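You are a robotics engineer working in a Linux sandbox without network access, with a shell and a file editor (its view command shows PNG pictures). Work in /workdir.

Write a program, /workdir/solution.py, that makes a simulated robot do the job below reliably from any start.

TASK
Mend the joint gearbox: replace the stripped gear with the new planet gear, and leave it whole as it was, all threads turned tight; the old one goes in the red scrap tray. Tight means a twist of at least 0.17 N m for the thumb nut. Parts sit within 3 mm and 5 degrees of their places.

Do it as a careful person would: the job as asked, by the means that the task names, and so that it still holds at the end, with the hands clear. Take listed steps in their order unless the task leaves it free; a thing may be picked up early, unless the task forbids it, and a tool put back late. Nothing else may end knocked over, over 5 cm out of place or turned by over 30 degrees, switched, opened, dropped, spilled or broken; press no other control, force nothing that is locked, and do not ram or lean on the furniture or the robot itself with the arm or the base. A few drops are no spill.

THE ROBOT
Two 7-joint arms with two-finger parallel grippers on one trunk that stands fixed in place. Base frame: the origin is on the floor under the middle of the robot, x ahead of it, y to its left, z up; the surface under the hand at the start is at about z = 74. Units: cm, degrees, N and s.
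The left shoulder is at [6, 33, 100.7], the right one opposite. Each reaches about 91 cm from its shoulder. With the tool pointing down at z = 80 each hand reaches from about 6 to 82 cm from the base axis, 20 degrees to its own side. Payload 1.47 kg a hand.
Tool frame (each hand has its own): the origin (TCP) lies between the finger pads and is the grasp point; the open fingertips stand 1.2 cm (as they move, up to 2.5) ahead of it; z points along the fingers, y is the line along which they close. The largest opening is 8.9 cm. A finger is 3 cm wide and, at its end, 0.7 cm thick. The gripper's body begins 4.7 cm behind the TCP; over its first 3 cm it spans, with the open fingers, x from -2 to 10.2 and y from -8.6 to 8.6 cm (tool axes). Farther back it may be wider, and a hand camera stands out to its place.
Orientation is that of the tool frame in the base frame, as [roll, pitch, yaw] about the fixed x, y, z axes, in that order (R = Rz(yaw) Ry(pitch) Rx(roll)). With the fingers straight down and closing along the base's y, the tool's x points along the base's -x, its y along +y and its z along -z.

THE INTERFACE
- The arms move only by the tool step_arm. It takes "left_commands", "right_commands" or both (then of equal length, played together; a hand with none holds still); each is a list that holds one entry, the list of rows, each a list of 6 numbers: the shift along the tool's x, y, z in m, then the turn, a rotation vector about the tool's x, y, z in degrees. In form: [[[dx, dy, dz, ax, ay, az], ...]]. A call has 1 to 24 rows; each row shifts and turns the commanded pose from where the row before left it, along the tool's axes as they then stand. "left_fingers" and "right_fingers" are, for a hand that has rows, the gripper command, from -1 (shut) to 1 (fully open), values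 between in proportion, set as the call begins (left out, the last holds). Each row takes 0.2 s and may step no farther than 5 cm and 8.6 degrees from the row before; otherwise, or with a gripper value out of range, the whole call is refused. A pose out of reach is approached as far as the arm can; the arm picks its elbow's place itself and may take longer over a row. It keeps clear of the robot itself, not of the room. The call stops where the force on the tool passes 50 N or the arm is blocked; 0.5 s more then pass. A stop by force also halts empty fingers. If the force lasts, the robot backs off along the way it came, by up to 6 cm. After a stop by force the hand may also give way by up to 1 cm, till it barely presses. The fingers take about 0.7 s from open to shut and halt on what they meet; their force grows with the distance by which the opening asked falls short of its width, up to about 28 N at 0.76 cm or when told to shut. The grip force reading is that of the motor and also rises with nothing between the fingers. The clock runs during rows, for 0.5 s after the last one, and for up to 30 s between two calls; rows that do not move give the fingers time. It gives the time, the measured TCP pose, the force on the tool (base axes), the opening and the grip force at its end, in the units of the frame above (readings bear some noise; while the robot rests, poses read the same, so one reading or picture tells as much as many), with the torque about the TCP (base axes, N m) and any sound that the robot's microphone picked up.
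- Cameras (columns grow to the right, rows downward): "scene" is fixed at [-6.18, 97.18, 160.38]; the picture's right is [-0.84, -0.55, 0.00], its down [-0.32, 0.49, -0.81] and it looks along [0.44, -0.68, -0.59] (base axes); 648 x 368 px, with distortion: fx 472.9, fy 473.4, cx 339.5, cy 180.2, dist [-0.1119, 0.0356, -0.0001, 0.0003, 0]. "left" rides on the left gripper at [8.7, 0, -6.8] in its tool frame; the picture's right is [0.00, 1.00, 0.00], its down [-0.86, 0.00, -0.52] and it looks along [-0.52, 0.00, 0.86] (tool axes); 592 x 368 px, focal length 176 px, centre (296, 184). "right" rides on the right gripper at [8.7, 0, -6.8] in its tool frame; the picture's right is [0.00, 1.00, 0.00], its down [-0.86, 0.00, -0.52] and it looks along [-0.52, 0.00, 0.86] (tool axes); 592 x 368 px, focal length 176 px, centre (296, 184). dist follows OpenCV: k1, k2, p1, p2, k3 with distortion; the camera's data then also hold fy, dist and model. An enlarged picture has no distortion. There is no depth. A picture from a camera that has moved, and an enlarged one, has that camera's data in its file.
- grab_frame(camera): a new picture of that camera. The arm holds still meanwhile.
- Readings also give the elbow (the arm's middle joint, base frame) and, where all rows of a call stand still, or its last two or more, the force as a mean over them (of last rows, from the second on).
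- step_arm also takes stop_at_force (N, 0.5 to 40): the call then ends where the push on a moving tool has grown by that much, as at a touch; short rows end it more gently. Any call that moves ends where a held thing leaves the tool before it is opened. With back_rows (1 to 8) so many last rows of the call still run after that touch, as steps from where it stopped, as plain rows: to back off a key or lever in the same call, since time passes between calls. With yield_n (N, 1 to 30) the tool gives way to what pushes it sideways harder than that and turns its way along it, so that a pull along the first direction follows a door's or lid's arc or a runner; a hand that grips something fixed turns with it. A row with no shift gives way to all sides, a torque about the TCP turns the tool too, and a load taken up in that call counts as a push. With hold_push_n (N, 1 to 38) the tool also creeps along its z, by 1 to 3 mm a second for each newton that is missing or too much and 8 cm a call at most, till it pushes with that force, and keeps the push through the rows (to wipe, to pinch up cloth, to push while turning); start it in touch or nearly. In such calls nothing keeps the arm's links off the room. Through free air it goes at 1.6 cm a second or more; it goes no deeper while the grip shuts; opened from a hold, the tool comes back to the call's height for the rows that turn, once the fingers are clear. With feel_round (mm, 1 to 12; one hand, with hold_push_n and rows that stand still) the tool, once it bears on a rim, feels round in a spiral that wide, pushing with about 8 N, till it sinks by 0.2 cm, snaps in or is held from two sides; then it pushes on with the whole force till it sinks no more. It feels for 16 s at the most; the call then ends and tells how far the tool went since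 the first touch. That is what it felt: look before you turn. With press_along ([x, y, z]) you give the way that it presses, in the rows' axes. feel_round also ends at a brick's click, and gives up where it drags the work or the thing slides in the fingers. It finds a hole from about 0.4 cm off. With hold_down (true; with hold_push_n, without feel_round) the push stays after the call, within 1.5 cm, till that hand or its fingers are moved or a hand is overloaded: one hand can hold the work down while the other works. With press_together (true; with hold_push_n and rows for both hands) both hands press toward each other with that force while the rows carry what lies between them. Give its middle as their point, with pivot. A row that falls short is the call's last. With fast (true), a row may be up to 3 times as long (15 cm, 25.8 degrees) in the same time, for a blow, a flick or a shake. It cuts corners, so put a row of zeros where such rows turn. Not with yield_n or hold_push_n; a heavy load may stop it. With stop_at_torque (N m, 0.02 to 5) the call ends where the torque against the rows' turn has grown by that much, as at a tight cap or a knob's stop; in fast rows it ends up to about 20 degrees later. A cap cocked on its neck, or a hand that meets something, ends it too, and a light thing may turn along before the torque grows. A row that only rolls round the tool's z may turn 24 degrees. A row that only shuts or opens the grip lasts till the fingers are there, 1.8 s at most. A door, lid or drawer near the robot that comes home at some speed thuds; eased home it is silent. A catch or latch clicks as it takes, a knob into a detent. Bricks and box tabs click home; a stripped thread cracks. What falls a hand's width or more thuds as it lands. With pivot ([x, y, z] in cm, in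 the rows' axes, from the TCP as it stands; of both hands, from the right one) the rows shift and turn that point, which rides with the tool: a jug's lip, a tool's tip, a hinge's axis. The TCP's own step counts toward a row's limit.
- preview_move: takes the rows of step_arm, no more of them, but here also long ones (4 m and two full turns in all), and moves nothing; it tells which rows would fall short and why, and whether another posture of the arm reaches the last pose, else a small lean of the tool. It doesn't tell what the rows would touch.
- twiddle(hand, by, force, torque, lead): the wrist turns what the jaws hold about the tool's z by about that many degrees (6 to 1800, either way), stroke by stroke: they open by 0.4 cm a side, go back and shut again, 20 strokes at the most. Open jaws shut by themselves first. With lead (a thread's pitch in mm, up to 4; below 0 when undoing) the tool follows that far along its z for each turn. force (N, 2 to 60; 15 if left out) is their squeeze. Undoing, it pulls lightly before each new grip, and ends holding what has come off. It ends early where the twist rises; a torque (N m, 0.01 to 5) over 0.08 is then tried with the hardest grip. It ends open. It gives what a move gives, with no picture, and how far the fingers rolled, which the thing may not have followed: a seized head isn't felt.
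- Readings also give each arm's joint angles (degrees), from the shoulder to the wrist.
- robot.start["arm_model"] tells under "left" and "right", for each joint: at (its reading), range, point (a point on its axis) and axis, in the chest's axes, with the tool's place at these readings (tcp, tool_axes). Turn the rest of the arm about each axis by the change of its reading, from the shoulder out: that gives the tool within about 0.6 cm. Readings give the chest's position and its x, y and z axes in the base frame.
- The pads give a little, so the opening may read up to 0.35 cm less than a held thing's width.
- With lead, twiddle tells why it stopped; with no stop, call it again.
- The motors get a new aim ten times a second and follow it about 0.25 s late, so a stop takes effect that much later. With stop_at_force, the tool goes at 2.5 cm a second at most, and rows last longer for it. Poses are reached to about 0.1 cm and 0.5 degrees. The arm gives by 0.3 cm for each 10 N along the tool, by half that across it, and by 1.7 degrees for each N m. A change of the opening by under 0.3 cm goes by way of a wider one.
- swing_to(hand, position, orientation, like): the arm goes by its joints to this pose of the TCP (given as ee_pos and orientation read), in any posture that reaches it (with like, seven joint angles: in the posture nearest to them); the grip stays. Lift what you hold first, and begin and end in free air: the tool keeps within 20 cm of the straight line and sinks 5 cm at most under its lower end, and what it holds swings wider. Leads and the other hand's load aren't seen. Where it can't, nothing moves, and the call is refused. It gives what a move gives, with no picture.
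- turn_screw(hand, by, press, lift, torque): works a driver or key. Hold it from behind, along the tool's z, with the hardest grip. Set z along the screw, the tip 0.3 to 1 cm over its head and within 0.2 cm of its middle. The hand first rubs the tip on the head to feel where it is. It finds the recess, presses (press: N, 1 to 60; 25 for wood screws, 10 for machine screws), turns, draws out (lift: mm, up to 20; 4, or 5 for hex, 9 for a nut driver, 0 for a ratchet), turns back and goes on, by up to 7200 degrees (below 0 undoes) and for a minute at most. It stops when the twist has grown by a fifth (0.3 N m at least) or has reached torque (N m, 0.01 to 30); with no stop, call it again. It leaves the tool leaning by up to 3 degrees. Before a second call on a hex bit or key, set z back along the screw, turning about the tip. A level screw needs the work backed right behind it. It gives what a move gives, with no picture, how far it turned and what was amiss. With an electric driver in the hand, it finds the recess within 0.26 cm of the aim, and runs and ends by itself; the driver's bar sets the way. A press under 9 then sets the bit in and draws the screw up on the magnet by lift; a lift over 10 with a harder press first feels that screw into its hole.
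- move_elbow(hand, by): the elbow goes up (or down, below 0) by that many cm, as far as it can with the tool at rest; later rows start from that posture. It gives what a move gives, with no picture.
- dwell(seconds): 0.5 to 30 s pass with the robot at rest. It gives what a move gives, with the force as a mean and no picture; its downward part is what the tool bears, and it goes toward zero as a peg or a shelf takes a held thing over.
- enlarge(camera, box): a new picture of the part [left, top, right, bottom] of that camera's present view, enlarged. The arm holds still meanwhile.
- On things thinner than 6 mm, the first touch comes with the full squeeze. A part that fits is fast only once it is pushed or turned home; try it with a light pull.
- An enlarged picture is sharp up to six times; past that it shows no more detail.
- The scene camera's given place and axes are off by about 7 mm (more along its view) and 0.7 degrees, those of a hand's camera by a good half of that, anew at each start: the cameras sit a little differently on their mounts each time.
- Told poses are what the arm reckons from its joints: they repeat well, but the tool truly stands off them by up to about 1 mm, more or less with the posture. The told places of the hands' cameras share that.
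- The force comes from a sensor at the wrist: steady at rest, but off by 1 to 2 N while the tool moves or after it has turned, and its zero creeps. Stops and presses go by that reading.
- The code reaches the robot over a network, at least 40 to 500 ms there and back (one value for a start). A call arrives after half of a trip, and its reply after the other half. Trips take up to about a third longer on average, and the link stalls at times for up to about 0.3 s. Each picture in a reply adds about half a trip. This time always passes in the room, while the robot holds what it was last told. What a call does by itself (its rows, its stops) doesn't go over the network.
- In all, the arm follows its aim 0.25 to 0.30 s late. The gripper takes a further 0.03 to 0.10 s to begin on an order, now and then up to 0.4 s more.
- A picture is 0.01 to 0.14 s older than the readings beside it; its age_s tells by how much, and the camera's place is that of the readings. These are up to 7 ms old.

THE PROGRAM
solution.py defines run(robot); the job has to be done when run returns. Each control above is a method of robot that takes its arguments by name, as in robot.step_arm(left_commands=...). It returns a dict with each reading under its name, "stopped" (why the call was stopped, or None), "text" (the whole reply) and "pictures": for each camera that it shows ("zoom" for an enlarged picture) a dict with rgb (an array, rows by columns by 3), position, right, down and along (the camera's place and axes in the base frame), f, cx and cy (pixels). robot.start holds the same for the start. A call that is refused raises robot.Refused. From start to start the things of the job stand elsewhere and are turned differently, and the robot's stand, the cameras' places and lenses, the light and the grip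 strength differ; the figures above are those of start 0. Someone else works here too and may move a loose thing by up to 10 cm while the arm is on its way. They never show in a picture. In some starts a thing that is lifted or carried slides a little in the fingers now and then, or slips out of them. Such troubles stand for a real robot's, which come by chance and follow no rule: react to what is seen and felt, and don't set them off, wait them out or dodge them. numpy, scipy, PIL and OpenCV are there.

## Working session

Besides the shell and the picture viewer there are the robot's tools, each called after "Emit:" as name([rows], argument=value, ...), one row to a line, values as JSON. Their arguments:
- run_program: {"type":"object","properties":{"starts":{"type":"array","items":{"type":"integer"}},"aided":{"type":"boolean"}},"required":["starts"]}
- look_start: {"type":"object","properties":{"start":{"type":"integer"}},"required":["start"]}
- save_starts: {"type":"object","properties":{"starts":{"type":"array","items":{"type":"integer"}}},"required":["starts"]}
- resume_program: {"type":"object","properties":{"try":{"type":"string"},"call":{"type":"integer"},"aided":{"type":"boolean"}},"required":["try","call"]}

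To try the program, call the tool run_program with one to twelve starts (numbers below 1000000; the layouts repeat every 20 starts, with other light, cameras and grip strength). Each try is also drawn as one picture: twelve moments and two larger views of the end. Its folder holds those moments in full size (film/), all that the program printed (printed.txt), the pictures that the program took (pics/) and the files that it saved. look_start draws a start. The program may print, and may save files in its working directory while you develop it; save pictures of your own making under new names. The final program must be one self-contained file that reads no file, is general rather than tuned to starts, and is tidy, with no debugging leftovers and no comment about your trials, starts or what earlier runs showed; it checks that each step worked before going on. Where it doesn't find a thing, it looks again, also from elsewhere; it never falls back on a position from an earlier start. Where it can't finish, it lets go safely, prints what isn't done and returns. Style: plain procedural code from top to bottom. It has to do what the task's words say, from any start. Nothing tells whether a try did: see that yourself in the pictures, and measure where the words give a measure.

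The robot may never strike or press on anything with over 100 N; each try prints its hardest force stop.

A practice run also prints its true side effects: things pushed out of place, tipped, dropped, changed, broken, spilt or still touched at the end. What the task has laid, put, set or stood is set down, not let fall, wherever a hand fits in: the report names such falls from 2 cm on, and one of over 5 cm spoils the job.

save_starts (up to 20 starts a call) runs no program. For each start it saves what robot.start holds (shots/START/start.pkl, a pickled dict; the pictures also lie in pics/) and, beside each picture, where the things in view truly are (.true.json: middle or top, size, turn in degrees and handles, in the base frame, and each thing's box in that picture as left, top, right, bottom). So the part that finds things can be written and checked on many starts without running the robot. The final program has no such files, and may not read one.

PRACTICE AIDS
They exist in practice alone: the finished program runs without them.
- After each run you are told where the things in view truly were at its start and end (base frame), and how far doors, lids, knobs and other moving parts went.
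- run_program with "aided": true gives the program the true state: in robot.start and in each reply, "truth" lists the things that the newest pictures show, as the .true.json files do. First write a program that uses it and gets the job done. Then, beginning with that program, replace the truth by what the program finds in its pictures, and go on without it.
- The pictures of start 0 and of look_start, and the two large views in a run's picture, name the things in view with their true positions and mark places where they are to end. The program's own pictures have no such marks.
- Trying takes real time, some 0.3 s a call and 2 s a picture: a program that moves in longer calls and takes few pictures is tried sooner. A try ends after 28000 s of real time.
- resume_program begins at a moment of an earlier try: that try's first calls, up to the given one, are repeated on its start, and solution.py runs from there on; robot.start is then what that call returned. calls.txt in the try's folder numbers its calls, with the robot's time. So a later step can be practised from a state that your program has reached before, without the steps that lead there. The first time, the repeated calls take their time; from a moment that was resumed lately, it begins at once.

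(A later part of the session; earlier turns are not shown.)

```bash
cd /workdir/runs/025_start53; grep -n "PRINT" log.txt | head; n=$(grep -n "PRINT" log.txt | head -1 | cut -d: -f1); sed -n "$((n-22)),$((n+50))p" log.txt | cut -c1-330
```

```text
204:PRINT Trying to take off the second thumb nut: the second thumb nut slipped out of the fingers.
370:PRINT Trying to take off the second thumb nut: the second thumb nut is not to be found.
570:PRINT Trying to take off the second thumb nut: the second thumb nut is not to be found.
753:PRINT Trying to take off the second thumb nut: the second thumb nut is not to be found.
953:PRINT Trying to take off the second thumb nut: the second thumb nut is not to be found.
959:PRINT Not done: take off the second thumb nut; take off the third thumb nut; take off the keeper plate; drop; recover; drop; recover
  M 99 206.7 r step [41.33, -8.86, 84.94] [-179.9, 0.1, -116.1] F [-0.3, -0.4, -0.1] Mz -0.01 w 3.41 j 20 2 15 151 e 129.8
  M 100 207.8 r step [41.35, -8.87, 84.95] [-180.0, 0.1, -116.0] F [0.0, -0.2, 0.2] Mz -0.04 w 2.37 j 20 2 15 151 e 129.79
  M 101 211.1 r step [41.31, -8.81, 85.06] [-179.9, 0.0, -175.6] F [-2.1, 0.2, -0.3] Mz -0.03 w 2.37 j 13 2 22 -149 e 129.78
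  M 102 215.3 r step [41.32, -8.88, 85.04] [-179.9, -0.1, -115.9] F [-0.5, -0.3, -0.8] Mz -0.01 w 3.35 j 20 2 14 151 e 129.8
  M 103 216.6 r step [41.36, -8.81, 85.09] [-179.9, -0.1, -115.7] F [-0.3, 0.2, -0.3] Mz 0.02 w 2.39 j 20 2 14 151 e 129.8
  M 104 219.9 r step [41.37, -8.8, 85.19] [-180.0, -0.1, -175.7] F [-0.2, -1.3, -1.0] Mz -0.04 w 2.39 j 13 2 21 -149 e 129.8
  M 105 224.0 r step [41.33, -8.83, 85.18] [-179.8, 0.1, -116.0] F [-0.2, 0.2, -0.3] Mz -0.01 w 3.35 j 20 2 14 151 e 129.79
  M 106 225.1 r step [41.36, -8.84, 85.19] [-179.8, 0.1, -115.9] F [0.0, 0.2, -0.2] Mz -0.03 w 2.39 j 20 2 14 151 e 129.79
  M 107 229.2 r step [41.33, -8.8, 85.29] [179.9, 0.0, -175.8] F [0.2, -1.3, -0.8] Mz 0.02 w 2.39 j 14 2 20 -149 e 129.82
  M 108 230.3 r step [41.33, -8.8, 85.3] [179.9, 0.0, -175.8] F [1.7, 0.0, -5.9] Mz 0.01 w 2.39 j 14 2 20 -149 e 129.82
  M 109 231.2 r step [41.33, -8.8, 85.3] [179.9, 0.0, -175.8] F [0.3, -0.8, -4.1] Mz 0.02 w 2.39 j 14 2 20 -149 e 129.82
  M 110 236.0 r step [41.4, -8.88, 85.33] [-180.0, -0.2, -116.0] F [0.2, 0.1, -0.5] Mz 0.0 w 3.41 j 20 2 14 151 e 129.81
  M 111 237.1 r step [41.35, -8.85, 85.34] [179.9, -0.2, -116.0] F [-0.2, 0.2, -0.7] Mz 0.0 w 2.39 j 20 2 14 151 e 129.81
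  M 112 240.4 r step [41.33, -8.87, 85.49] [179.9, 0.0, -175.9] F [-0.1, -1.3, -2.0] Mz 0.0 w 2.39 j 14 2 20 -149 e 129.82
  M 113 241.5 r step [41.35, -8.85, 85.65] [179.9, 0.0, -176.0] F [-0.1, -1.2, -1.8] Mz -0.01 w 2.39 j 14 2 20 -149 e 129.89
  M 114 242.6 r step [41.35, -8.86, 85.85] [179.9, 0.0, -176.0] F [-0.1, -1.6, -1.8] Mz 0.0 w 2.39 j 14 1 20 -149 e 129.89
  M 115 243.7 r step [41.34, -8.86, 86.01] [179.9, 0.1, -176.0] F [-0.2, -1.5, -1.4] Mz -0.01 w 2.39 j 14 1 20 -149 e 129.89
<< unscrew None [41.34 -8.86 83.11]R(y27.3 t0.0)[0. 0. 1.]
>> set_down t 243.7 call 115
  M 116 245.1 r step [41.35, -8.86, 87.5] [179.9, 0.0, -176.0] F [0.4, 0.1, -0.9] Mz 0.0 w 2.39 j 14 -1 20 -150 e 130.09
<<< roomiest ([40.   4.5 76.9],R(y-176.0 t180.0),3.79)
  M 117 247.5 r step [39.91, 4.56, 87.48] [180.0, 0.0, -175.6] F [0.0, 0.3, -0.3] Mz 0.02 w 0.0 j 24 14 26 -131 e 127.89 heard: thud
PRINT Trying to take off the second thumb nut: the second thumb nut slipped out of the fingers.
> let_go t 247.5 call 117
  M 118 248.6 r step [39.96, 4.52, 87.46] [180.0, 0.0, -175.6] F [0.3, 0.2, -0.3] Mz 0.01 w 1.2 j 24 14 26 -131 e 127.89
< let_go None
> take_off second thumb nut t 248.6 call 118
  M 119 250.3 r step [39.96, 4.56, 102.11] [-180.0, 0.0, -175.8] F [0.2, 0.1, -0.2] Mz 0.0 w 8.89 j 22 6 27 -134 e 129.29
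  M 120 251.7 r swin [37.99, -6.06, 113.03] [180.0, 0.0, 179.9] F [0.0, 0.5, -0.3] Mz 0.0 w 8.89 j 16 -11 21 -143 e 130.39
  PIC 20 call 121 ('joint', [44.8, -11.0, 78.2], -63.0, 0) ('plane', [48.4, -9.1, 79.6], 27.0, 0) ('plane', [61.2, -0.2, 75.3], -68.0, 0) ('plane', [44.6, -15.0, 79.6], -93.0, 0) ('keepe', [45.7, -10.5, 81.9], -63.0, 0) ('thumb', [47.0, 5.2, 74.9], -179.0, 0) ('thumb', [44.9, 3.9, 74.9], 5.0, 180) ('thumb', [44.6, -15.0, 82.4], 
<<< spot_tray True
<< survey None [ 44.77 -11.04  78.3 ] 27.32
>> find second thumb nut t 251.7 call 121
>>> stands_near second thumb nut [39.91  4.55 84.58] t 251.7 call 121
<<<< roomiest ([39.91  4.55 76.9 ],R(y179.9 t180.0),3.60)
  M 122 254.5 r step [39.95, 4.67, 87.1] [-179.9, -0.1, -180.0] F [-0.1, -0.1, -0.5] Mz 0.01 w 8.89 j 23 15 26 -126 e 127.81
  PIC 21 call 123 ('joint', [44.8, -11.0, 78.2], -63.0, 0) ('plane', [48.4, -9.1, 79.6], 27.0, 0) ('plane', [61.2, -0.2, 75.3], -68.0, 0) ('plane', [44.6, -15.0, 79.6], -93.0, 0) ('keepe', [45.7, -10.5, 81.9], -63.0, 0) ('thumb', [47.0, 5.2, 74.9], -179.0, 0) ('thumb', [44.9, 3.9, 74.9], 5.0, 180) ('thumb', [44.6, -15.0, 82.4], 
<<<< search (0.033794533,[41.61  3.66 74.  ],R(y0.0 t0.0))
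<<<< fit ([41.65  3.66 74.  ],R(y0.0 t0.0),0.21)
<<< stands_near False [39.91  4.55 84.58]R(y27.7 t0.1)[0. 0. 1.]
  M 124 256.6 r step [39.85, 4.57, 102.0] [180.0, 0.0, -180.0] F [0.2, 0.5, -0.1] Mz 0.01 w 8.89 j 22 6 28 -130 e 129.3
  M 125 258.7 r swin [37.92, -5.97, 113.02] [-179.9, 0.1, 179.8] F [0.0, -0.1, -0.4] Mz 0.0 w 8.89 j 16 -11 21 -143 e 130.38
  PIC 22 call 126 ('joint', [44.8, -11.0, 78.2], -63.0, 0) ('plane', [48.4, -9.1, 79.6], 27.0, 0) ('plane', [61.2, -0.2, 75.3], -68.0, 0) ('plane', [44.6, -15.0, 79.6], -93.0, 0) ('keepe', [45.7, -10.5, 81.9], -63.0, 0) ('thumb', [47.0, 5.2, 74.9], -179.0, 0) ('thumb', [44.9, 3.9, 74.9], 5.0, 180) ('thumb', [44.6, -15.0, 82.4], 
<<< sightings ([ 49.23 -42.33  75.  ])
>>> stands_near second thumb nut [ 49.23 -42.33  75.  ] t 258.7 call 126
<<<< roomiest ([ 49.23 -42.33  76.9 ],R(y89.8 t180.0),3.60)
  M 127 263.1 r step [49.47, -42.18, 87.09] [-180.0, 0.0, 90.0] F [0.0, 1.7, 0.9] Mz 0.0 w 8.89 j -10 3 -2 -102 e 129.7
  PIC 23 call 128 ('joint', [44.8, -11.0, 78.2], -63.0, 0) ('plane', [48.4, -9.1, 79.6], 27.0, 0) ('plane', [61.2, -0.2, 75.3], -68.0, 0) ('plane', [44.6, -15.0, 79.6], -93.0, 0) ('keepe', [45.7, -10.5, 81.9], -63.0, 0) ('thumb', [47.0, 5.2, 74.9], -179.0, 0) ('thumb', [44.9, 3.9, 74.9], 5.0, 180) ('thumb', [44.6, -15.0, 82.4], 
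<<<< search (0.101174735,[ 49.6 -41.4  74. ],R(y0.0 t0.0))
<<<< fit ([ 49.65 -41.42  74.  ],R(y0.0 t0.0),0.38)
<<< stands_near False [39.91  4.55 84.58]R(y27.7 t0.1)[0. 0. 1.]
>>> lies_near second thumb nut [ 49.23 -42.33  75.  ] t 263.1 call 128
  M 129 265.1 r step [59.01, -39.46, 88.54] [-179.9, -0.1, 117.9] F [0.1, 1.1, 0.5] Mz 0.0 w 8.89 j -9 17 2 -124 e 127.2
  PIC 24 call 130 ('joint', [44.8, -11.0, 78.2], -63.0, 0) ('plane', [48.4, -9.1, 79.6], 27.0, 0) ('plane', [61.2, -0.2, 75.3], -68.0, 0) ('plane', [44.6, -15.0, 79.6], -93.0, 0) ('keepe', [45.7, -10.5, 81.9], -63.0, 0) ('thumb', [47.0, 5.2, 74.9], -179.0, 0) ('thumb', [44.9, 3.9, 74.9], 5.0, 180) ('thumb', [44.6, -15.0, 82.4], 
  M 131 267.6 r step [51.5, -46.87, 88.54] [-179.9, -0.1, 117.8] F [0.4, 1.3, 0.8] Mz 0.01 w 8.89 j -16 7 -1 -135 e 129.18
  PIC 25 call 132 ('joint', [44.8, -11.0, 78.2], -63.0, 0) ('plane', [48.4, -9.1, 79.6], 27.0, 0) ('plane', [61.2, -0.2, 75.3], -68.0, 0) ('plane', [44.6, -15.0, 79.6], -93.0, 0) ('keepe', [45.7, -10.5, 81.9], -63.0, 0) ('thumb', [47.0, 5.2, 74.9], -179.0, 0) ('thumb', [44.9, 3.9, 74.9], 5.0, 180) ('thumb', [44.6, -15.0, 82.4], 
  M 133 269.3 r step [41.31, -48.73, 88.57] [179.9, 0.1, 117.8] F [0.4, 1.2, 0.1] Mz -0.01 w 8.89 j -19 -9 -5 -141 e 130.5
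  PIC 26 call 134 ('joint', [44.8, -11.0, 78.2], -63.0, 0) ('plane', [48.4, -9.1, 79.6], 27.0, 0) ('plane', [61.2, -0.2, 75.3], -68.0, 0) ('plane', [44.6, -15.0, 79.6], -93.0, 0) ('keepe', [45.7, -10.5, 81.9], -63.0, 0) ('thumb', [47.0, 5.2, 74.9], -179.0, 0) ('thumb', [44.9, 3.9, 74.9], 5.0, 180) ('thumb', [44.6, -15.0, 82.4], 
  M 135 271.0 r step [47.38, -38.71, 88.67] [179.9, 0.1, 117.9] F [0.0, 0.9, 0.5] Mz 0.0 w 8.89 j -12 -4 4 -126 e 130.3
  PIC 27 call 136 ('joint', [44.8, -11.0, 78.2], -63.0, 0) ('plane', [48.4, -9.1, 79.6], 27.0, 0) ('plane', [61.2, -0.2, 75.3], -68.0, 0) ('plane', [44.6, -15.0, 79.6], -93.0, 0) ('keepe', [45.7, -10.5, 81.9], -63.0, 0) ('thumb', [47.0, 5.2, 74.9], -179.0, 0) ('thumb', [44.9, 3.9, 74.9], 5.0, 180) ('thumb', [44.6, -15.0, 82.4], 
<<< lies_near False [39.91  4.55 84.58]R(y27.7 t0.1)[0. 0. 1.]
<<<< roomiest ([ 48.41 -13.32  92.5 ],R(y147.9 t180.0),8.88)
  M 137 276.6 r step [48.41, -13.39, 92.51] [-180.0, 0.1, 147.8] F [0.1, 0.3, -0.2] Mz 0.01 w 8.89 j 6 2 20 -122 e 129.81
  PIC 28 call 138 ('joint', [44.8, -11.0, 78.2], -63.0, 0) ('plane', [48.4, -9.1, 79.6], 27.0, 0) ('plane', [61.2, -0.2, 75.3], -68.0, 0) ('plane', [44.6, -15.0, 79.6], -93.0, 0) ('keepe', [45.7, -10.5, 81.9], -63.0, 0) ('thumb', [47.0, 5.2, 74.9], -179.0, 0) ('thumb', [44.9, 3.9, 74.9], 5.0, 180) ('thumb', [44.6, -15.0, 82.4], 
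<<<< search (0.70607954,[ 44.77 -11.04  78.3 ],R(y0.0 t0.0))
<<<< fit ([ 44.75 -11.02  78.3 ],R(y0.0 t0.0),0.93)
<<<< search (0.34318337,[ 44.75 -11.02  78.3 ],R(y27.3 t0.0))
<<<< fit ([ 44.79 -11.04  78.3 ],R(y27.3 t0.0),1.00)
<<< locate_box view [ 44.79 -11.04  78.3 ] 27.33
<<< sightings ([44.82  3.33 75.  ])
>>> stands_near second thumb nut [44.82  3.33 75.  ] t 276.6 call 138
<<<< roomiest ([44.82  3.33 76.9 ],R(y42.8 t180.0),3.60)
  M 139 281.2 r step [44.9, 3.31, 87.17] [-179.6, 0.3, 42.9] F [0.2, 1.9, 0.7] Mz 0.01 w 8.89 j 27 19 18 5 e 126.81
```

```bash
cd /workdir/runs/025_start53; sed -n 254,370p log.txt | grep -v "^  M" | cut -c1-140; grep -n "find first\|< find" log.txt | head -5; grep -n "PIC 1[3-9]" log.txt | cut -c1-20,180-400
```

```text
  PIC 29 call 140 ('joint', [44.8, -11.0, 78.2], -63.0, 0) ('plane', [48.4, -9.1, 79.6], 27.0, 0) ('plane', [61.2, -0.2, 75.3], -68.0, 0) ('
<<<< search (0.41607854,[44.91  3.84 74.  ],R(y0.0 t0.0))
<<<< fit ([44.94  3.83 74.  ],R(y0.0 t0.0),0.48)
<<< stands_near False [39.91  4.55 84.58]R(y27.7 t0.1)[0. 0. 1.]
>>> lies_near second thumb nut [44.82  3.33 75.  ] t 281.2 call 140
  PIC 30 call 142 ('joint', [44.8, -11.0, 78.2], -63.0, 0) ('plane', [48.4, -9.1, 79.6], 27.0, 0) ('plane', [61.2, -0.2, 75.3], -68.0, 0) ('
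  PIC 31 call 144 ('joint', [44.8, -11.0, 78.2], -63.0, 0) ('plane', [48.4, -9.1, 79.6], 27.0, 0) ('plane', [61.2, -0.2, 75.3], -68.0, 0) ('
  PIC 32 call 146 ('joint', [44.8, -11.0, 78.2], -63.0, 0) ('plane', [48.4, -9.1, 79.6], 27.0, 0) ('plane', [61.2, -0.2, 75.3], -68.0, 0) ('
  PIC 33 call 148 ('joint', [44.8, -11.0, 78.2], -63.0, 0) ('plane', [48.4, -9.1, 79.6], 27.0, 0) ('plane', [61.2, -0.2, 75.3], -68.0, 0) ('
<<< lies_near False [39.91  4.55 84.58]R(y27.7 t0.1)[0. 0. 1.]
<<< roomiest ([58.33  6.77 89.6 ],R(y112.9 t180.0),8.88)
  PIC 34 call 150 ('joint', [44.8, -11.0, 78.2], -63.0, 0) ('plane', [48.4, -9.1, 79.6], 27.0, 0) ('plane', [61.2, -0.2, 75.3], -68.0, 0) ('
<<< sightings ([44.42  3.62 75.  ])
>>> stands_near second thumb nut [44.42  3.62 75.  ] t 298.7 call 150
<<<< roomiest ([44.42  3.62 76.9 ],R(y68.0 t180.0),3.60)
  PIC 35 call 152 ('joint', [44.8, -11.0, 78.2], -63.0, 0) ('plane', [48.4, -9.1, 79.6], 27.0, 0) ('plane', [61.2, -0.2, 75.3], -68.0, 0) ('
<<<< search (0.39952508,[44.93  3.78 74.  ],R(y0.0 t0.0))
<<<< fit ([44.96  3.82 74.  ],R(y0.0 t0.0),0.54)
<<< stands_near False [39.91  4.55 84.58]R(y27.7 t0.1)[0. 0. 1.]
>>> lies_near second thumb nut [44.42  3.62 75.  ] t 301.4 call 152
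  PIC 36 call 154 ('joint', [44.8, -11.0, 78.2], -63.0, 0) ('plane', [48.4, -9.1, 79.6], 27.0, 0) ('plane', [61.2, -0.2, 75.3], -68.0, 0) ('
  PIC 37 call 156 ('joint', [44.8, -11.0, 78.2], -63.0, 0) ('plane', [48.4, -9.1, 79.6], 27.0, 0) ('plane', [61.2, -0.2, 75.3], -68.0, 0) ('
  PIC 38 call 158 ('joint', [44.8, -11.0, 78.2], -63.0, 0) ('plane', [48.4, -9.1, 79.6], 27.0, 0) ('plane', [61.2, -0.2, 75.3], -68.0, 0) ('
  PIC 39 call 160 ('joint', [44.8, -11.0, 78.2], -63.0, 0) ('plane', [48.4, -9.1, 79.6], 27.0, 0) ('plane', [61.2, -0.2, 75.3], -68.0, 0) ('
<<< lies_near False [39.91  4.55 84.58]R(y27.7 t0.1)[0. 0. 1.]
  PIC 40 call 163 ('joint', [44.8, -11.0, 78.2], -63.0, 0) ('plane', [48.4, -9.1, 79.6], 27.0, 0) ('plane', [61.2, -0.2, 75.3], -68.0, 0) ('
<<< sightings ([ 49.13 -42.22  75.  ])
>>> stands_near second thumb nut [ 49.13 -42.22  75.  ] t 318.5 call 163
<<<< roomiest ([ 49.13 -42.22  76.9 ],R(y104.8 t180.0),3.60)
  PIC 41 call 165 ('joint', [44.8, -11.0, 78.2], -63.0, 0) ('plane', [48.4, -9.1, 79.6], 27.0, 0) ('plane', [61.2, -0.2, 75.3], -68.0, 0) ('
<<<< search (0.10663415,[ 49.36 -41.43  74.  ],R(y0.0 t0.0))
<<<< fit ([ 49.41 -41.44  74.  ],R(y0.0 t0.0),0.34)
<<< stands_near False [39.91  4.55 84.58]R(y27.7 t0.1)[0. 0. 1.]
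>>> lies_near second thumb nut [ 49.13 -42.22  75.  ] t 322.7 call 165
  PIC 42 call 167 ('joint', [44.8, -11.0, 78.2], -63.0, 0) ('plane', [48.4, -9.1, 79.6], 27.0, 0) ('plane', [61.2, -0.2, 75.3], -68.0, 0) ('
  PIC 43 call 169 ('joint', [44.8, -11.0, 78.2], -63.0, 0) ('plane', [48.4, -9.1, 79.6], 27.0, 0) ('plane', [61.2, -0.2, 75.3], -68.0, 0) ('
  PIC 44 call 171 ('joint', [44.8, -11.0, 78.2], -63.0, 0) ('plane', [48.4, -9.1, 79.6], 27.0, 0) ('plane', [61.2, -0.2, 75.3], -68.0, 0) ('
  PIC 45 call 173 ('joint', [44.8, -11.0, 78.2], -63.0, 0) ('plane', [48.4, -9.1, 79.6], 27.0, 0) ('plane', [61.2, -0.2, 75.3], -68.0, 0) ('
<<< lies_near False [39.91  4.55 84.58]R(y27.7 t0.1)[0. 0. 1.]
  PIC 46 call 176 ('joint', [44.8, -11.0, 78.2], -63.0, 0) ('plane', [48.4, -9.1, 79.6], 27.0, 0) ('plane', [61.2, -0.2, 75.3], -68.0, 0) ('
<<< sightings ([ 49.14 -42.23  75.  ])
>>> stands_near second thumb nut [ 49.14 -42.23  75.  ] t 336.9 call 176
<<<< roomiest ([ 49.14 -42.23  76.9 ],R(y105.2 t180.0),3.60)
  PIC 47 call 178 ('joint', [44.8, -11.0, 78.2], -63.0, 0) ('plane', [48.4, -9.1, 79.6], 27.0, 0) ('plane', [61.2, -0.2, 75.3], -68.0, 0) ('
<<<< search (0.10940292,[ 49.51 -40.81  74.  ],R(y0.0 t0.0))
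<<<< fit ([ 49.56 -40.87  74.  ],R(y0.0 t0.0),0.36)
<<< stands_near False [39.91  4.55 84.58]R(y27.7 t0.1)[0. 0. 1.]
>>> lies_near second thumb nut [ 49.14 -42.23  75.  ] t 340.2 call 178
  PIC 48 call 180 ('joint', [44.8, -11.0, 78.2], -63.0, 0) ('plane', [48.4, -9.1, 79.6], 27.0, 0) ('plane', [61.2, -0.2, 75.3], -68.0, 0) ('
  PIC 49 call 182 ('joint', [44.8, -11.0, 78.2], -63.0, 0) ('plane', [48.4, -9.1, 79.6], 27.0, 0) ('plane', [61.2, -0.2, 75.3], -68.0, 0) ('
  PIC 50 call 184 ('joint', [44.8, -11.0, 78.2], -63.0, 0) ('plane', [48.4, -9.1, 79.6], 27.0, 0) ('plane', [61.2, -0.2, 75.3], -68.0, 0) ('
  PIC 51 call 186 ('joint', [44.8, -11.0, 78.2], -63.0, 0) ('plane', [48.4, -9.1, 79.6], 27.0, 0) ('plane', [61.2, -0.2, 75.3], -68.0, 0) ('
<<< lies_near False [39.91  4.55 84.58]R(y27.7 t0.1)[0. 0. 1.]
  PIC 52 call 189 ('joint', [44.8, -11.0, 78.2], -63.0, 0) ('plane', [48.4, -9.1, 79.6], 27.0, 0) ('plane', [61.2, -0.2, 75.3], -68.0, 0) ('
<<< sightings ([44.56  3.51 75.  ],[ 49.3  -42.37  75.  ])
>>> stands_near second thumb nut [44.56  3.51 75.  ] t 354.9 call 189
<<<< roomiest ([44.56  3.51 76.9 ],R(y75.0 t180.0),3.60)
  PIC 53 call 191 ('joint', [44.8, -11.0, 78.2], -63.0, 0) ('plane', [48.4, -9.1, 79.6], 27.0, 0) ('plane', [61.2, -0.2, 75.3], -68.0, 0) ('
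<<<< search (0.4363587,[44.93  3.81 74.  ],R(y0.0 t0.0))
<<<< fit ([44.96  3.81 74.  ],R(y0.0 t0.0),0.54)
<<< stands_near False [39.91  4.55 84.58]R(y27.7 t0.1)[0. 0. 1.]
>>> lies_near second thumb nut [44.56  3.51 75.  ] t 359.2 call 191
  PIC 54 call 193 ('joint', [44.8, -11.0, 78.2], -63.0, 0) ('plane', [48.4, -9.1, 79.6], 27.0, 0) ('plane', [61.2, -0.2, 75.3], -68.0, 0) ('
  PIC 55 call 195 ('joint', [44.8, -11.0, 78.2], -63.0, 0) ('plane', [48.4, -9.1, 79.6], 27.0, 0) ('plane', [61.2, -0.2, 75.3], -68.0, 0) ('
  PIC 56 call 197 ('joint', [44.8, -11.0, 78.2], -63.0, 0) ('plane', [48.4, -9.1, 79.6], 27.0, 0) ('plane', [61.2, -0.2, 75.3], -68.0, 0) ('
  PIC 57 call 199 ('joint', [44.8, -11.0, 78.2], -63.0, 0) ('plane', [48.4, -9.1, 79.6], 27.0, 0) ('plane', [61.2, -0.2, 75.3], -68.0, 0) ('
<<< lies_near False [39.91  4.55 84.58]R(y27.7 t0.1)[0. 0. 1.]
>>> stands_near second thumb nut [ 49.3  -42.37  75.  ] t 368.1 call 199
<<<< roomiest ([ 49.3  -42.37  76.9 ],R(y98.6 t180.0),3.60)
  PIC 58 call 201 ('joint', [44.8, -11.0, 78.2], -63.0, 0) ('plane', [48.4, -9.1, 79.6], 27.0, 0) ('plane', [61.2, -0.2, 75.3], -68.0, 0) ('
<<<< search (0.10910788,[ 49.39 -41.37  74.  ],R(y0.0 t0.0))
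<<<< fit ([ 49.41 -41.36  74.  ],R(y0.0 t0.0),0.32)
<<< stands_near False [39.91  4.55 84.58]R(y27.7 t0.1)[0. 0. 1.]
>>> lies_near second thumb nut [ 49.3  -42.37  75.  ] t 375.2 call 201
  PIC 59 call 203 ('joint', [44.8, -11.0, 78.2], -63.0, 0) ('plane', [48.4, -9.1, 79.6], 27.0, 0) ('plane', [61.2, -0.2, 75.3], -68.0, 0) ('
  PIC 60 call 205 ('joint', [44.8, -11.0, 78.2], -63.0, 0) ('plane', [48.4, -9.1, 79.6], 27.0, 0) ('plane', [61.2, -0.2, 75.3], -68.0, 0) ('
  PIC 61 call 207 ('joint', [44.8, -11.0, 78.2], -63.0, 0) ('plane', [48.4, -9.1, 79.6], 27.0, 0) ('plane', [61.2, -0.2, 75.3], -68.0, 0) ('
  PIC 62 call 209 ('joint', [44.8, -11.0, 78.2], -63.0, 0) ('plane', [48.4, -9.1, 79.6], 27.0, 0) ('plane', [61.2, -0.2, 75.3], -68.0, 0) ('
<<< lies_near False [39.91  4.55 84.58]R(y27.7 t0.1)[0. 0. 1.]
PRINT Trying to take off the second thumb nut: the second thumb nut is not to be found.
131:>> find first thumb nut t 151.2 call 74
140:<< find True [46.54  4.97 74.  ]R(y0.0 t0.0)[0. 0. 1.]
70:  PIC 13 call 34 ) ('keepe', [45.7, -10.5, 81.9], -63.0, 0) ('thumb', [48.4, -9.1, 82.4], -63.0, 0) ('thumb', [41.4, -8.8, 82.4], -63.0, 0) ('thumb', [44.6, -15.0, 82.4], -63.0, 0) ('strip', [41.4, -8.8, 79.6], 147.0, 0)
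75:  PIC 14 call 36 ) ('keepe', [45.7, -10.5, 81.9], -63.0, 0) ('thumb', [48.4, -9.1, 82.4], -63.0, 0) ('thumb', [41.4, -8.8, 82.4], -63.0, 0) ('thumb', [44.6, -15.0, 82.4], -63.0, 0) ('strip', [41.4, -8.8, 79.6], 147.0, 0) ('scrap', [56.5, 
84:  PIC 15 call 38 ) ('keepe', [45.7, -10.5, 81.9], -63.0, 0) ('thumb', [48.4, -9.1, 82.4], -63.0, 0) ('thumb', [41.4, -8.8, 82.4], -63.0, 0) ('thumb', [44.6, -15.0, 82.4], -63.0, 0) ('strip', [41.4, -8.8, 79.6], 147.0, 0) ('scrap', [56.5, 
135:  PIC 16 call 760) ('keepe', [45.7, -10.5, 81.9], -63.0, 0) ('thumb', [46.5, 5.0, 74.9], -180.0, 0) ('thumb', [41.4, -8.8, 82.4], -63.0, 0) ('thumb', [44.6, -15.0, 82.4], -63.0, 0) ('strip', [41.4, -8.8, 79.6], 147.0, 0) ('scrap', [56.5,
148:  PIC 17 call 800) ('keepe', [45.7, -10.5, 81.9], -63.0, 0) ('thumb', [46.5, 5.0, 74.9], -180.0, 0) ('thumb', [41.4, -8.8, 82.4], -63.0, 0) ('thumb', [44.6, -15.0, 82.4], -63.0, 0) ('strip', [41.4, -8.8, 79.6], 147.0, 0)
153:  PIC 18 call 820) ('keepe', [45.7, -10.5, 81.9], -63.0, 0) ('thumb', [46.5, 5.0, 74.9], -180.0, 0) ('thumb', [41.4, -8.8, 82.4], -63.0, 0) ('thumb', [44.6, -15.0, 82.4], -63.0, 0) ('strip', [41.4, -8.8, 79.6], 147.0, 0) ('scrap', [56.5,
162:  PIC 19 call 840) ('keepe', [45.7, -10.5, 81.9], -63.0, 0) ('thumb', [46.5, 5.0, 74.9], -180.0, 0) ('thumb', [41.4, -8.8, 82.4], -63.0, 0) ('thumb', [44.6, -15.0, 82.4], -63.0, 0) ('strip', [41.4, -8.8, 79.6], 147.0, 0) ('scrap', [56.5,
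638:  PIC 130 call 3, 0) ('keepe', [45.7, -10.5, 81.9], -63.0, 0) ('thumb', [47.0, 5.2, 74.9], -179.0, 0) ('thumb', [44.9, 3.9, 74.9], 5.0, 180) ('thumb', [44.6, -15.0, 82.4], -63.0, 0) ('strip', [41.4, -8.8, 79.6], 147.0, 0) ('scrap', [56.5
644:  PIC 131 call 3, 0) ('keepe', [45.7, -10.5, 81.9], -63.0, 0) ('thumb', [47.0, 5.2, 74.9], -179.0, 0) ('thumb', [44.9, 3.9, 74.9], 5.0, 180) ('thumb', [44.6, -15.0, 82.4], -63.0, 0) ('strip', [41.4, -8.8, 79.6], 147.0, 0) ('scrap', [56.5
646:  PIC 132 call 3, 0) ('keepe', [45.7, -10.5, 81.9], -63.0, 0) ('thumb', [47.0, 5.2, 74.9], -179.0, 0) ('thumb', [44.9, 3.9, 74.9], 5.0, 180) ('thumb', [44.6, -15.0, 82.4], -63.0, 0) ('strip', [41.4, -8.8, 79.6], 147.0, 0) ('scrap', [56.5
648:  PIC 133 call 3, 0) ('keepe', [45.7, -10.5, 81.9], -63.0, 0) ('thumb', [47.0, 5.2, 74.9], -179.0, 0) ('thumb', [44.9, 3.9, 74.9], 5.0, 180) ('thumb', [44.6, -15.0, 82.4], -63.0, 0) ('strip', [41.4, -8.8, 79.6], 147.0, 0) ('scrap', [56.5
650:  PIC 134 call 3, 0) ('keepe', [45.7, -10.5, 81.9], -63.0, 0) ('thumb', [47.0, 5.2, 74.9], -179.0, 0) ('thumb', [44.9, 3.9, 74.9], 5.0, 180) ('thumb', [44.6, -15.0, 82.4], -63.0, 0) ('strip', [41.4, -8.8, 79.6], 147.0, 0) ('scrap', [56.5
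654:  PIC 135 call 3, 0) ('keepe', [45.7, -10.5, 81.9], -63.0, 0) ('thumb', [47.0, 5.2, 74.9], -179.0, 0) ('thumb', [44.9, 3.9, 74.9], 5.0, 180) ('thumb', [44.6, -15.0, 82.4], -63.0, 0) ('strip', [41.4, -8.8, 79.6], 147.0, 0) ('scrap', [56.5
659:  PIC 136 call 3, 0) ('keepe', [45.7, -10.5, 81.9], -63.0, 0) ('thumb', [47.0, 5.2, 74.9], -179.0, 0) ('thumb', [44.9, 3.9, 74.9], 5.0, 180) ('thumb', [44.6, -15.0, 82.4], -63.0, 0) ('strip', [41.4, -8.8, 79.6], 147.0, 0) ('scrap', [56.5
665:  PIC 137 call 3, 0) ('keepe', [45.7, -10.5, 81.9], -63.0, 0) ('thumb', [47.0, 5.2, 74.9], -179.0, 0) ('thumb', [44.9, 3.9, 74.9], 5.0, 180) ('thumb', [44.6, -15.0, 82.4], -63.0, 0) ('strip', [41.4, -8.8, 79.6], 147.0, 0) ('scrap', [56.5
667:  PIC 138 call 3, 0) ('keepe', [45.7, -10.5, 81.9], -63.0, 0) ('thumb', [47.0, 5.2, 74.9], -179.0, 0) ('thumb', [44.9, 3.9, 74.9], 5.0, 180) ('thumb', [44.6, -15.0, 82.4], -63.0, 0) ('strip', [41.4, -8.8, 79.6], 147.0, 0) ('scrap', [56.5
669:  PIC 139 call 3, 0) ('keepe', [45.7, -10.5, 81.9], -63.0, 0) ('thumb', [47.0, 5.2, 74.9], -179.0, 0) ('thumb', [44.9, 3.9, 74.9], 5.0, 180) ('thumb', [44.6, -15.0, 82.4], -63.0, 0) ('strip', [41.4, -8.8, 79.6], 147.0, 0) ('scrap', [56.5
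671:  PIC 140 call 3, 0) ('keepe', [45.7, -10.5, 81.9], -63.0, 0) ('thumb', [47.0, 5.2, 74.9], -179.0, 0) ('thumb', [44.9, 3.9, 74.9], 5.0, 180) ('thumb', [44.6, -15.0, 82.4], -63.0, 0) ('strip', [41.4, -8.8, 79.6], 147.0, 0) ('scrap', [56.5
675:  PIC 141 call 3, 0) ('keepe', [45.7, -10.5, 81.9], -63.0, 0) ('thumb', [47.0, 5.2, 74.9], -179.0, 0) ('thumb', [44.9, 3.9, 74.9], 5.0, 180) ('thumb', [44.6, -15.0, 82.4], -63.0, 0) ('strip', [41.4, -8.8, 79.6], 147.0, 0) ('scrap', [56.5
680:  PIC 142 call 3, 0) ('keepe', [45.7, -10.5, 81.9], -63.0, 0) ('thumb', [47.0, 5.2, 74.9], -179.0, 0) ('thumb', [44.9, 3.9, 74.9], 5.0, 180) ('thumb', [44.6, -15.0, 82.4], -63.0, 0) ('strip', [41.4, -8.8, 79.6], 147.0, 0)
686:  PIC 143 call 3, 0) ('keepe', [45.7, -10.5, 81.9], -63.0, 0) ('thumb', [47.0, 5.2, 74.9], -179.0, 0) ('thumb', [44.9, 3.9, 74.9], 5.0, 180) ('thumb', [44.6, -15.0, 82.4], -63.0, 0) ('strip', [41.4, -8.8, 79.6], 147.0, 0)
688:  PIC 144 call 3, 0) ('keepe', [45.7, -10.5, 81.9], -63.0, 0) ('thumb', [47.0, 5.2, 74.9], -179.0, 0) ('thumb', [44.9, 3.9, 74.9], 5.0, 180) ('thumb', [44.6, -15.0, 82.4], -63.0, 0) ('strip', [41.4, -8.8, 79.6], 147.0, 0)
690:  PIC 145 call 3, 0) ('keepe', [45.7, -10.5, 81.9], -63.0, 0) ('thumb', [47.0, 5.2, 74.9], -179.0, 0) ('thumb', [44.9, 3.9, 74.9], 5.0, 180) ('thumb', [44.6, -15.0, 82.4], -63.0, 0) ('strip', [41.4, -8.8, 79.6], 147.0, 0)
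692:  PIC 146 call 3, 0) ('keepe', [45.7, -10.5, 81.9], -63.0, 0) ('thumb', [47.0, 5.2, 74.9], -179.0, 0) ('thumb', [44.9, 3.9, 74.9], 5.0, 180) ('thumb', [44.6, -15.0, 82.4], -63.0, 0) ('strip', [41.4, -8.8, 79.6], 147.0, 0)
696:  PIC 147 call 3, 0) ('keepe', [45.7, -10.5, 81.9], -63.0, 0) ('thumb', [47.0, 5.2, 74.9], -179.0, 0) ('thumb', [44.9, 3.9, 74.9], 5.0, 180) ('thumb', [44.6, -15.0, 82.4], -63.0, 0) ('strip', [41.4, -8.8, 79.6], 147.0, 0)
701:  PIC 148 call 3, 0) ('keepe', [45.7, -10.5, 81.9], -63.0, 0) ('thumb', [47.0, 5.2, 74.9], -179.0, 0) ('thumb', [44.9, 3.9, 74.9], 5.0, 180) ('thumb', [44.6, -15.0, 82.4], -63.0, 0) ('strip', [41.4, -8.8, 79.6], 147.0, 0)
707:  PIC 149 call 3, 0) ('keepe', [45.7, -10.5, 81.9], -63.0, 0) ('thumb', [47.0, 5.2, 74.9], -179.0, 0) ('thumb', [44.9, 3.9, 74.9], 5.0, 180) ('thumb', [44.6, -15.0, 82.4], -63.0, 0) ('strip', [41.4, -8.8, 79.6], 147.0, 0)
709:  PIC 150 call 3, 0) ('keepe', [45.7, -10.5, 81.9], -63.0, 0) ('thumb', [47.0, 5.2, 74.9], -179.0, 0) ('thumb', [44.9, 3.9, 74.9], 5.0, 180) ('thumb', [44.6, -15.0, 82.4], -63.0, 0) ('strip', [41.4, -8.8, 79.6], 147.0, 0)
711:  PIC 151 call 3, 0) ('keepe', [45.7, -10.5, 81.9], -63.0, 0) ('thumb', [47.0, 5.2, 74.9], -179.0, 0) ('thumb', [44.9, 3.9, 74.9], 5.0, 180) ('thumb', [44.6, -15.0, 82.4], -63.0, 0) ('strip', [41.4, -8.8, 79.6], 147.0, 0)
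713:  PIC 152 call 4, 0) ('keepe', [45.7, -10.5, 81.9], -63.0, 0) ('thumb', [47.0, 5.2, 74.9], -179.0, 0) ('thumb', [44.9, 3.9, 74.9], 5.0, 180) ('thumb', [44.6, -15.0, 82.4], -63.0, 0) ('strip', [41.4, -8.8, 79.6], 147.0, 0)
717:  PIC 153 call 4, 0) ('keepe', [45.7, -10.5, 81.9], -63.0, 0) ('thumb', [47.0, 5.2, 74.9], -179.0, 0) ('thumb', [44.9, 3.9, 74.9], 5.0, 180) ('thumb', [44.6, -15.0, 82.4], -63.0, 0) ('strip', [41.4, -8.8, 79.6], 147.0, 0) ('scrap', [56.5
722:  PIC 154 call 4, 0) ('keepe', [45.7, -10.5, 81.9], -63.0, 0) ('thumb', [47.0, 5.2, 74.9], -179.0, 0) ('thumb', [44.9, 3.9, 74.9], 5.0, 180) ('thumb', [44.6, -15.0, 82.4], -63.0, 0) ('strip', [41.4, -8.8, 79.6], 147.0, 0) ('scrap', [56.5
728:  PIC 155 call 4, 0) ('keepe', [45.7, -10.5, 81.9], -63.0, 0) ('thumb', [47.0, 5.2, 74.9], -179.0, 0) ('thumb', [44.9, 3.9, 74.9], 5.0, 180) ('thumb', [44.6, -15.0, 82.4], -63.0, 0) ('strip', [41.4, -8.8, 79.6], 147.0, 0) ('scrap', [56.5
730:  PIC 156 call 4, 0) ('keepe', [45.7, -10.5, 81.9], -63.0, 0) ('thumb', [47.0, 5.2, 74.9], -179.0, 0) ('thumb', [44.9, 3.9, 74.9], 5.0, 180) ('thumb', [44.6, -15.0, 82.4], -63.0, 0) ('strip', [41.4, -8.8, 79.6], 147.0, 0) ('scrap', [56.5
732:  PIC 157 call 4, 0) ('keepe', [45.7, -10.5, 81.9], -63.0, 0) ('thumb', [47.0, 5.2, 74.9], -179.0, 0) ('thumb', [44.9, 3.9, 74.9], 5.0, 180) ('thumb', [44.6, -15.0, 82.4], -63.0, 0) ('strip', [41.4, -8.8, 79.6], 147.0, 0) ('scrap', [56.5
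734:  PIC 158 call 4, 0) ('keepe', [45.7, -10.5, 81.9], -63.0, 0) ('thumb', [47.0, 5.2, 74.9], -179.0, 0) ('thumb', [44.9, 3.9, 74.9], 5.0, 180) ('thumb', [44.6, -15.0, 82.4], -63.0, 0) ('strip', [41.4, -8.8, 79.6], 147.0, 0) ('scrap', [56.5
739:  PIC 159 call 4, 0) ('keepe', [45.7, -10.5, 81.9], -63.0, 0) ('thumb', [47.0, 5.2, 74.9], -179.0, 0) ('thumb', [44.9, 3.9, 74.9], 5.0, 180) ('thumb', [44.6, -15.0, 82.4], -63.0, 0) ('strip', [41.4, -8.8, 79.6], 147.0, 0)
745:  PIC 160 call 4, 0) ('keepe', [45.7, -10.5, 81.9], -63.0, 0) ('thumb', [47.0, 5.2, 74.9], -179.0, 0) ('thumb', [44.9, 3.9, 74.9], 5.0, 180) ('thumb', [44.6, -15.0, 82.4], -63.0, 0) ('strip', [41.4, -8.8, 79.6], 147.0, 0)
747:  PIC 161 call 4, 0) ('keepe', [45.7, -10.5, 81.9], -63.0, 0) ('thumb', [47.0, 5.2, 74.9], -179.0, 0) ('thumb', [44.9, 3.9, 74.9], 5.0, 180) ('thumb', [44.6, -15.0, 82.4], -63.0, 0) ('strip', [41.4, -8.8, 79.6], 147.0, 0)
749:  PIC 162 call 4, 0) ('keepe', [45.7, -10.5, 81.9], -63.0, 0) ('thumb', [47.0, 5.2, 74.9], -179.0, 0) ('thumb', [44.9, 3.9, 74.9], 5.0, 180) ('thumb', [44.6, -15.0, 82.4], -63.0, 0) ('strip', [41.4, -8.8, 79.6], 147.0, 0)
751:  PIC 163 call 4, 0) ('keepe', [45.7, -10.5, 81.9], -63.0, 0) ('thumb', [47.0, 5.2, 74.9], -179.0, 0) ('thumb', [44.9, 3.9, 74.9], 5.0, 180) ('thumb', [44.6, -15.0, 82.4], -63.0, 0) ('strip', [41.4, -8.8, 79.6], 147.0, 0)
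760:  PIC 164 call 4, 0) ('keepe', [45.7, -10.5, 81.9], -63.0, 0) ('thumb', [47.0, 5.2, 74.9], -179.0, 0) ('thumb', [44.9, 3.9, 74.9], 5.0, 180) ('thumb', [44.6, -15.0, 82.4], -63.0, 0) ('strip', [41.4, -8.8, 79.6], 147.0, 0)
767:  PIC 165 call 4, 0) ('keepe', [45.7, -10.5, 81.9], -63.0, 0) ('thumb', [47.0, 5.2, 74.9], -179.0, 0) ('thumb', [44.9, 3.9, 74.9], 5.0, 180) ('thumb', [44.6, -15.0, 82.4], -63.0, 0) ('strip', [41.4, -8.8, 79.6], 147.0, 0) ('scrap', [56.5
773:  PIC 166 call 4, 0) ('keepe', [45.7, -10.5, 81.9], -63.0, 0) ('thumb', [47.0, 5.2, 74.9], -179.0, 0) ('thumb', [44.9, 3.9, 74.9], 5.0, 180) ('thumb', [44.6, -15.0, 82.4], -63.0, 0) ('strip', [41.4, -8.8, 79.6], 147.0, 0)
778:  PIC 167 call 4, 0) ('keepe', [45.7, -10.5, 81.9], -63.0, 0) ('thumb', [47.0, 5.2, 74.9], -179.0, 0) ('thumb', [44.9, 3.9, 74.9], 5.0, 180) ('thumb', [44.6, -15.0, 82.4], -63.0, 0) ('strip', [41.4, -8.8, 79.6], 147.0, 0) ('scrap', [56.5
784:  PIC 168 call 4, 0) ('keepe', [45.7, -10.5, 81.9], -63.0, 0) ('thumb', [47.0, 5.2, 74.9], -179.0, 0) ('thumb', [44.9, 3.9, 74.9], 5.0, 180) ('thumb', [44.6, -15.0, 82.4], -63.0, 0) ('strip', [41.4, -8.8, 79.6], 147.0, 0) ('scrap', [56.5
786:  PIC 169 call 4, 0) ('keepe', [45.7, -10.5, 81.9], -63.0, 0) ('thumb', [47.0, 5.2, 74.9], -179.0, 0) ('thumb', [44.9, 3.9, 74.9], 5.0, 180) ('thumb', [44.6, -15.0, 82.4], -63.0, 0) ('strip', [41.4, -8.8, 79.6], 147.0, 0) ('scrap', [56.5
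788:  PIC 170 call 4, 0) ('keepe', [45.7, -10.5, 81.9], -63.0, 0) ('thumb', [47.0, 5.2, 74.9], -179.0, 0) ('thumb', [44.9, 3.9, 74.9], 5.0, 180) ('thumb', [44.6, -15.0, 82.4], -63.0, 0) ('strip', [41.4, -8.8, 79.6], 147.0, 0) ('scrap', [56.5
790:  PIC 171 call 4, 0) ('keepe', [45.7, -10.5, 81.9], -63.0, 0) ('thumb', [47.0, 5.2, 74.9], -179.0, 0) ('thumb', [44.9, 3.9, 74.9], 5.0, 180) ('thumb', [44.6, -15.0, 82.4], -63.0, 0) ('strip', [41.4, -8.8, 79.6], 147.0, 0) ('scrap', [56.5
795:  PIC 172 call 4, 0) ('keepe', [45.7, -10.5, 81.9], -63.0, 0) ('thumb', [47.0, 5.2, 74.9], -179.0, 0) ('thumb', [44.9, 3.9, 74.9], 5.0, 180) ('thumb', [44.6, -15.0, 82.4], -63.0, 0) ('strip', [41.4, -8.8, 79.6], 147.0, 0)
801:  PIC 173 call 4, 0) ('keepe', [45.7, -10.5, 81.9], -63.0, 0) ('thumb', [47.0, 5.2, 74.9], -179.0, 0) ('thumb', [44.9, 3.9, 74.9], 5.0, 180) ('thumb', [44.6, -15.0, 82.4], -63.0, 0) ('strip', [41.4, -8.8, 79.6], 147.0, 0)
803:  PIC 174 call 4, 0) ('keepe', [45.7, -10.5, 81.9], -63.0, 0) ('thumb', [47.0, 5.2, 74.9], -179.0, 0) ('thumb', [44.9, 3.9, 74.9], 5.0, 180) ('thumb', [44.6, -15.0, 82.4], -63.0, 0) ('strip', [41.4, -8.8, 79.6], 147.0, 0)
805:  PIC 175 call 4, 0) ('keepe', [45.7, -10.5, 81.9], -63.0, 0) ('thumb', [47.0, 5.2, 74.9], -179.0, 0) ('thumb', [44.9, 3.9, 74.9], 5.0, 180) ('thumb', [44.6, -15.0, 82.4], -63.0, 0) ('strip', [41.4, -8.8, 79.6], 147.0, 0)
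807:  PIC 176 call 4, 0) ('keepe', [45.7, -10.5, 81.9], -63.0, 0) ('thumb', [47.0, 5.2, 74.9], -179.0, 0) ('thumb', [44.9, 3.9, 74.9], 5.0, 180) ('thumb', [44.6, -15.0, 82.4], -63.0, 0) ('strip', [41.4, -8.8, 79.6], 147.0, 0)
811:  PIC 177 call 4, 0) ('keepe', [45.7, -10.5, 81.9], -63.0, 0) ('thumb', [47.0, 5.2, 74.9], -179.0, 0) ('thumb', [44.9, 3.9, 74.9], 5.0, 180) ('thumb', [44.6, -15.0, 82.4], -63.0, 0) ('strip', [41.4, -8.8, 79.6], 147.0, 0) ('scrap', [56.5
821:  PIC 178 call 4, 0) ('keepe', [45.7, -10.5, 81.9], -63.0, 0) ('thumb', [47.0, 5.2, 74.9], -179.0, 0) ('thumb', [44.9, 3.9, 74.9], 5.0, 180) ('thumb', [44.6, -15.0, 82.4], -63.0, 0) ('strip', [41.4, -8.8, 79.6], 147.0, 0) ('scrap', [56.5
827:  PIC 179 call 4, 0) ('keepe', [45.7, -10.5, 81.9], -63.0, 0) ('thumb', [47.0, 5.2, 74.9], -179.0, 0) ('thumb', [44.9, 3.9, 74.9], 5.0, 180) ('thumb', [44.6, -15.0, 82.4], -63.0, 0) ('strip', [41.4, -8.8, 79.6], 147.0, 0) ('scrap', [56.5
829:  PIC 180 call 4, 0) ('keepe', [45.7, -10.5, 81.9], -63.0, 0) ('thumb', [47.0, 5.2, 74.9], -179.0, 0) ('thumb', [44.9, 3.9, 74.9], 5.0, 180) ('thumb', [44.6, -15.0, 82.4], -63.0, 0) ('strip', [41.4, -8.8, 79.6], 147.0, 0) ('scrap', [56.5
831:  PIC 181 call 4, 0) ('keepe', [45.7, -10.5, 81.9], -63.0, 0) ('thumb', [47.0, 5.2, 74.9], -179.0, 0) ('thumb', [44.9, 3.9, 74.9], 5.0, 180) ('thumb', [44.6, -15.0, 82.4], -63.0, 0) ('strip', [41.4, -8.8, 79.6], 147.0, 0) ('scrap', [56.5
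833:  PIC 182 call 4, 0) ('keepe', [45.7, -10.5, 81.9], -63.0, 0) ('thumb', [47.0, 5.2, 74.9], -179.0, 0) ('thumb', [44.9, 3.9, 74.9], 5.0, 180) ('thumb', [44.6, -15.0, 82.4], -63.0, 0) ('strip', [41.4, -8.8, 79.6], 147.0, 0) ('scrap', [56.5
837:  PIC 183 call 4, 0) ('keepe', [45.7, -10.5, 81.9], -63.0, 0) ('thumb', [47.0, 5.2, 74.9], -179.0, 0) ('thumb', [44.9, 3.9, 74.9], 5.0, 180) ('thumb', [44.6, -15.0, 82.4], -63.0, 0) ('strip', [41.4, -8.8, 79.6], 147.0, 0) ('scrap', [56.5
842:  PIC 184 call 4, 0) ('keepe', [45.7, -10.5, 81.9], -63.0, 0) ('thumb', [47.0, 5.2, 74.9], -179.0, 0) ('thumb', [44.9, 3.9, 74.9], 5.0, 180) ('thumb', [44.6, -15.0, 82.4], -63.0, 0) ('strip', [41.4, -8.8, 79.6], 147.0, 0) ('scrap', [56.5
848:  PIC 185 call 4, 0) ('keepe', [45.7, -10.5, 81.9], -63.0, 0) ('thumb', [47.0, 5.2, 74.9], -179.0, 0) ('thumb', [44.9, 3.9, 74.9], 5.0, 180) ('thumb', [44.6, -15.0, 82.4], -63.0, 0) ('strip', [41.4, -8.8, 79.6], 147.0, 0) ('scrap', [56.5
850:  PIC 186 call 4, 0) ('keepe', [45.7, -10.5, 81.9], -63.0, 0) ('thumb', [47.0, 5.2, 74.9], -179.0, 0) ('thumb', [44.9, 3.9, 74.9], 5.0, 180) ('thumb', [44.6, -15.0, 82.4], -63.0, 0) ('strip', [41.4, -8.8, 79.6], 147.0, 0) ('scrap', [56.5
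852:  PIC 187 call 4, 0) ('keepe', [45.7, -10.5, 81.9], -63.0, 0) ('thumb', [47.0, 5.2, 74.9], -179.0, 0) ('thumb', [44.9, 3.9, 74.9], 5.0, 180) ('thumb', [44.6, -15.0, 82.4], -63.0, 0) ('strip', [41.4, -8.8, 79.6], 147.0, 0) ('scrap', [56.5
854:  PIC 188 call 4, 0) ('keepe', [45.7, -10.5, 81.9], -63.0, 0) ('thumb', [47.0, 5.2, 74.9], -179.0, 0) ('thumb', [44.9, 3.9, 74.9], 5.0, 180) ('thumb', [44.6, -15.0, 82.4], -63.0, 0) ('strip', [41.4, -8.8, 79.6], 147.0, 0) ('scrap', [56.5
858:  PIC 189 call 4, 0) ('keepe', [45.7, -10.5, 81.9], -63.0, 0) ('thumb', [47.0, 5.2, 74.9], -179.0, 0) ('thumb', [44.9, 3.9, 74.9], 5.0, 180) ('thumb', [44.6, -15.0, 82.4], -63.0, 0) ('strip', [41.4, -8.8, 79.6], 147.0, 0) ('scrap', [56.5
863:  PIC 190 call 4, 0) ('keepe', [45.7, -10.5, 81.9], -63.0, 0) ('thumb', [47.0, 5.2, 74.9], -179.0, 0) ('thumb', [44.9, 3.9, 74.9], 5.0, 180) ('thumb', [44.6, -15.0, 82.4], -63.0, 0) ('strip', [41.4, -8.8, 79.6], 147.0, 0) ('scrap', [56.5
869:  PIC 191 call 4, 0) ('keepe', [45.7, -10.5, 81.9], -63.0, 0) ('thumb', [47.0, 5.2, 74.9], -179.0, 0) ('thumb', [44.9, 3.9, 74.9], 5.0, 180) ('thumb', [44.6, -15.0, 82.4], -63.0, 0) ('strip', [41.4, -8.8, 79.6], 147.0, 0) ('scrap', [56.5
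871:  PIC 192 call 4, 0) ('keepe', [45.7, -10.5, 81.9], -63.0, 0) ('thumb', [47.0, 5.2, 74.9], -179.0, 0) ('thumb', [44.9, 3.9, 74.9], 5.0, 180) ('thumb', [44.6, -15.0, 82.4], -63.0, 0) ('strip', [41.4, -8.8, 79.6], 147.0, 0) ('scrap', [56.5
873:  PIC 193 call 4, 0) ('keepe', [45.7, -10.5, 81.9], -63.0, 0) ('thumb', [47.0, 5.2, 74.9], -179.0, 0) ('thumb', [44.9, 3.9, 74.9], 5.0, 180) ('thumb', [44.6, -15.0, 82.4], -63.0, 0) ('strip', [41.4, -8.8, 79.6], 147.0, 0) ('scrap', [56.5
875:  PIC 194 call 4, 0) ('keepe', [45.7, -10.5, 81.9], -63.0, 0) ('thumb', [47.0, 5.2, 74.9], -179.0, 0) ('thumb', [44.9, 3.9, 74.9], 5.0, 180) ('thumb', [44.6, -15.0, 82.4], -63.0, 0) ('strip', [41.4, -8.8, 79.6], 147.0, 0) ('scrap', [56.5
880:  PIC 195 call 4, 0) ('keepe', [45.7, -10.5, 81.9], -63.0, 0) ('thumb', [47.0, 5.2, 74.9], -179.0, 0) ('thumb', [44.9, 3.9, 74.9], 5.0, 180) ('thumb', [44.6, -15.0, 82.4], -63.0, 0) ('strip', [41.4, -8.8, 79.6], 147.0, 0)
886:  PIC 196 call 4, 0) ('keepe', [45.7, -10.5, 81.9], -63.0, 0) ('thumb', [47.0, 5.2, 74.9], -179.0, 0) ('thumb', [44.9, 3.9, 74.9], 5.0, 180) ('thumb', [44.6, -15.0, 82.4], -63.0, 0) ('strip', [41.4, -8.8, 79.6], 147.0, 0)
888:  PIC 197 call 4, 0) ('keepe', [45.7, -10.5, 81.9], -63.0, 0) ('thumb', [47.0, 5.2, 74.9], -179.0, 0) ('thumb', [44.9, 3.9, 74.9], 5.0, 180) ('thumb', [44.6, -15.0, 82.4], -63.0, 0) ('strip', [41.4, -8.8, 79.6], 147.0, 0)
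890:  PIC 198 call 4, 0) ('keepe', [45.7, -10.5, 81.9], -63.0, 0) ('thumb', [47.0, 5.2, 74.9], -179.0, 0) ('thumb', [44.9, 3.9, 74.9], 5.0, 180) ('thumb', [44.6, -15.0, 82.4], -63.0, 0) ('strip', [41.4, -8.8, 79.6], 147.0, 0)
892:  PIC 199 call 4, 0) ('keepe', [45.7, -10.5, 81.9], -63.0, 0) ('thumb', [47.0, 5.2, 74.9], -179.0, 0) ('thumb', [44.9, 3.9, 74.9], 5.0, 180) ('thumb', [44.6, -15.0, 82.4], -63.0, 0) ('strip', [41.4, -8.8, 79.6], 147.0, 0)
```

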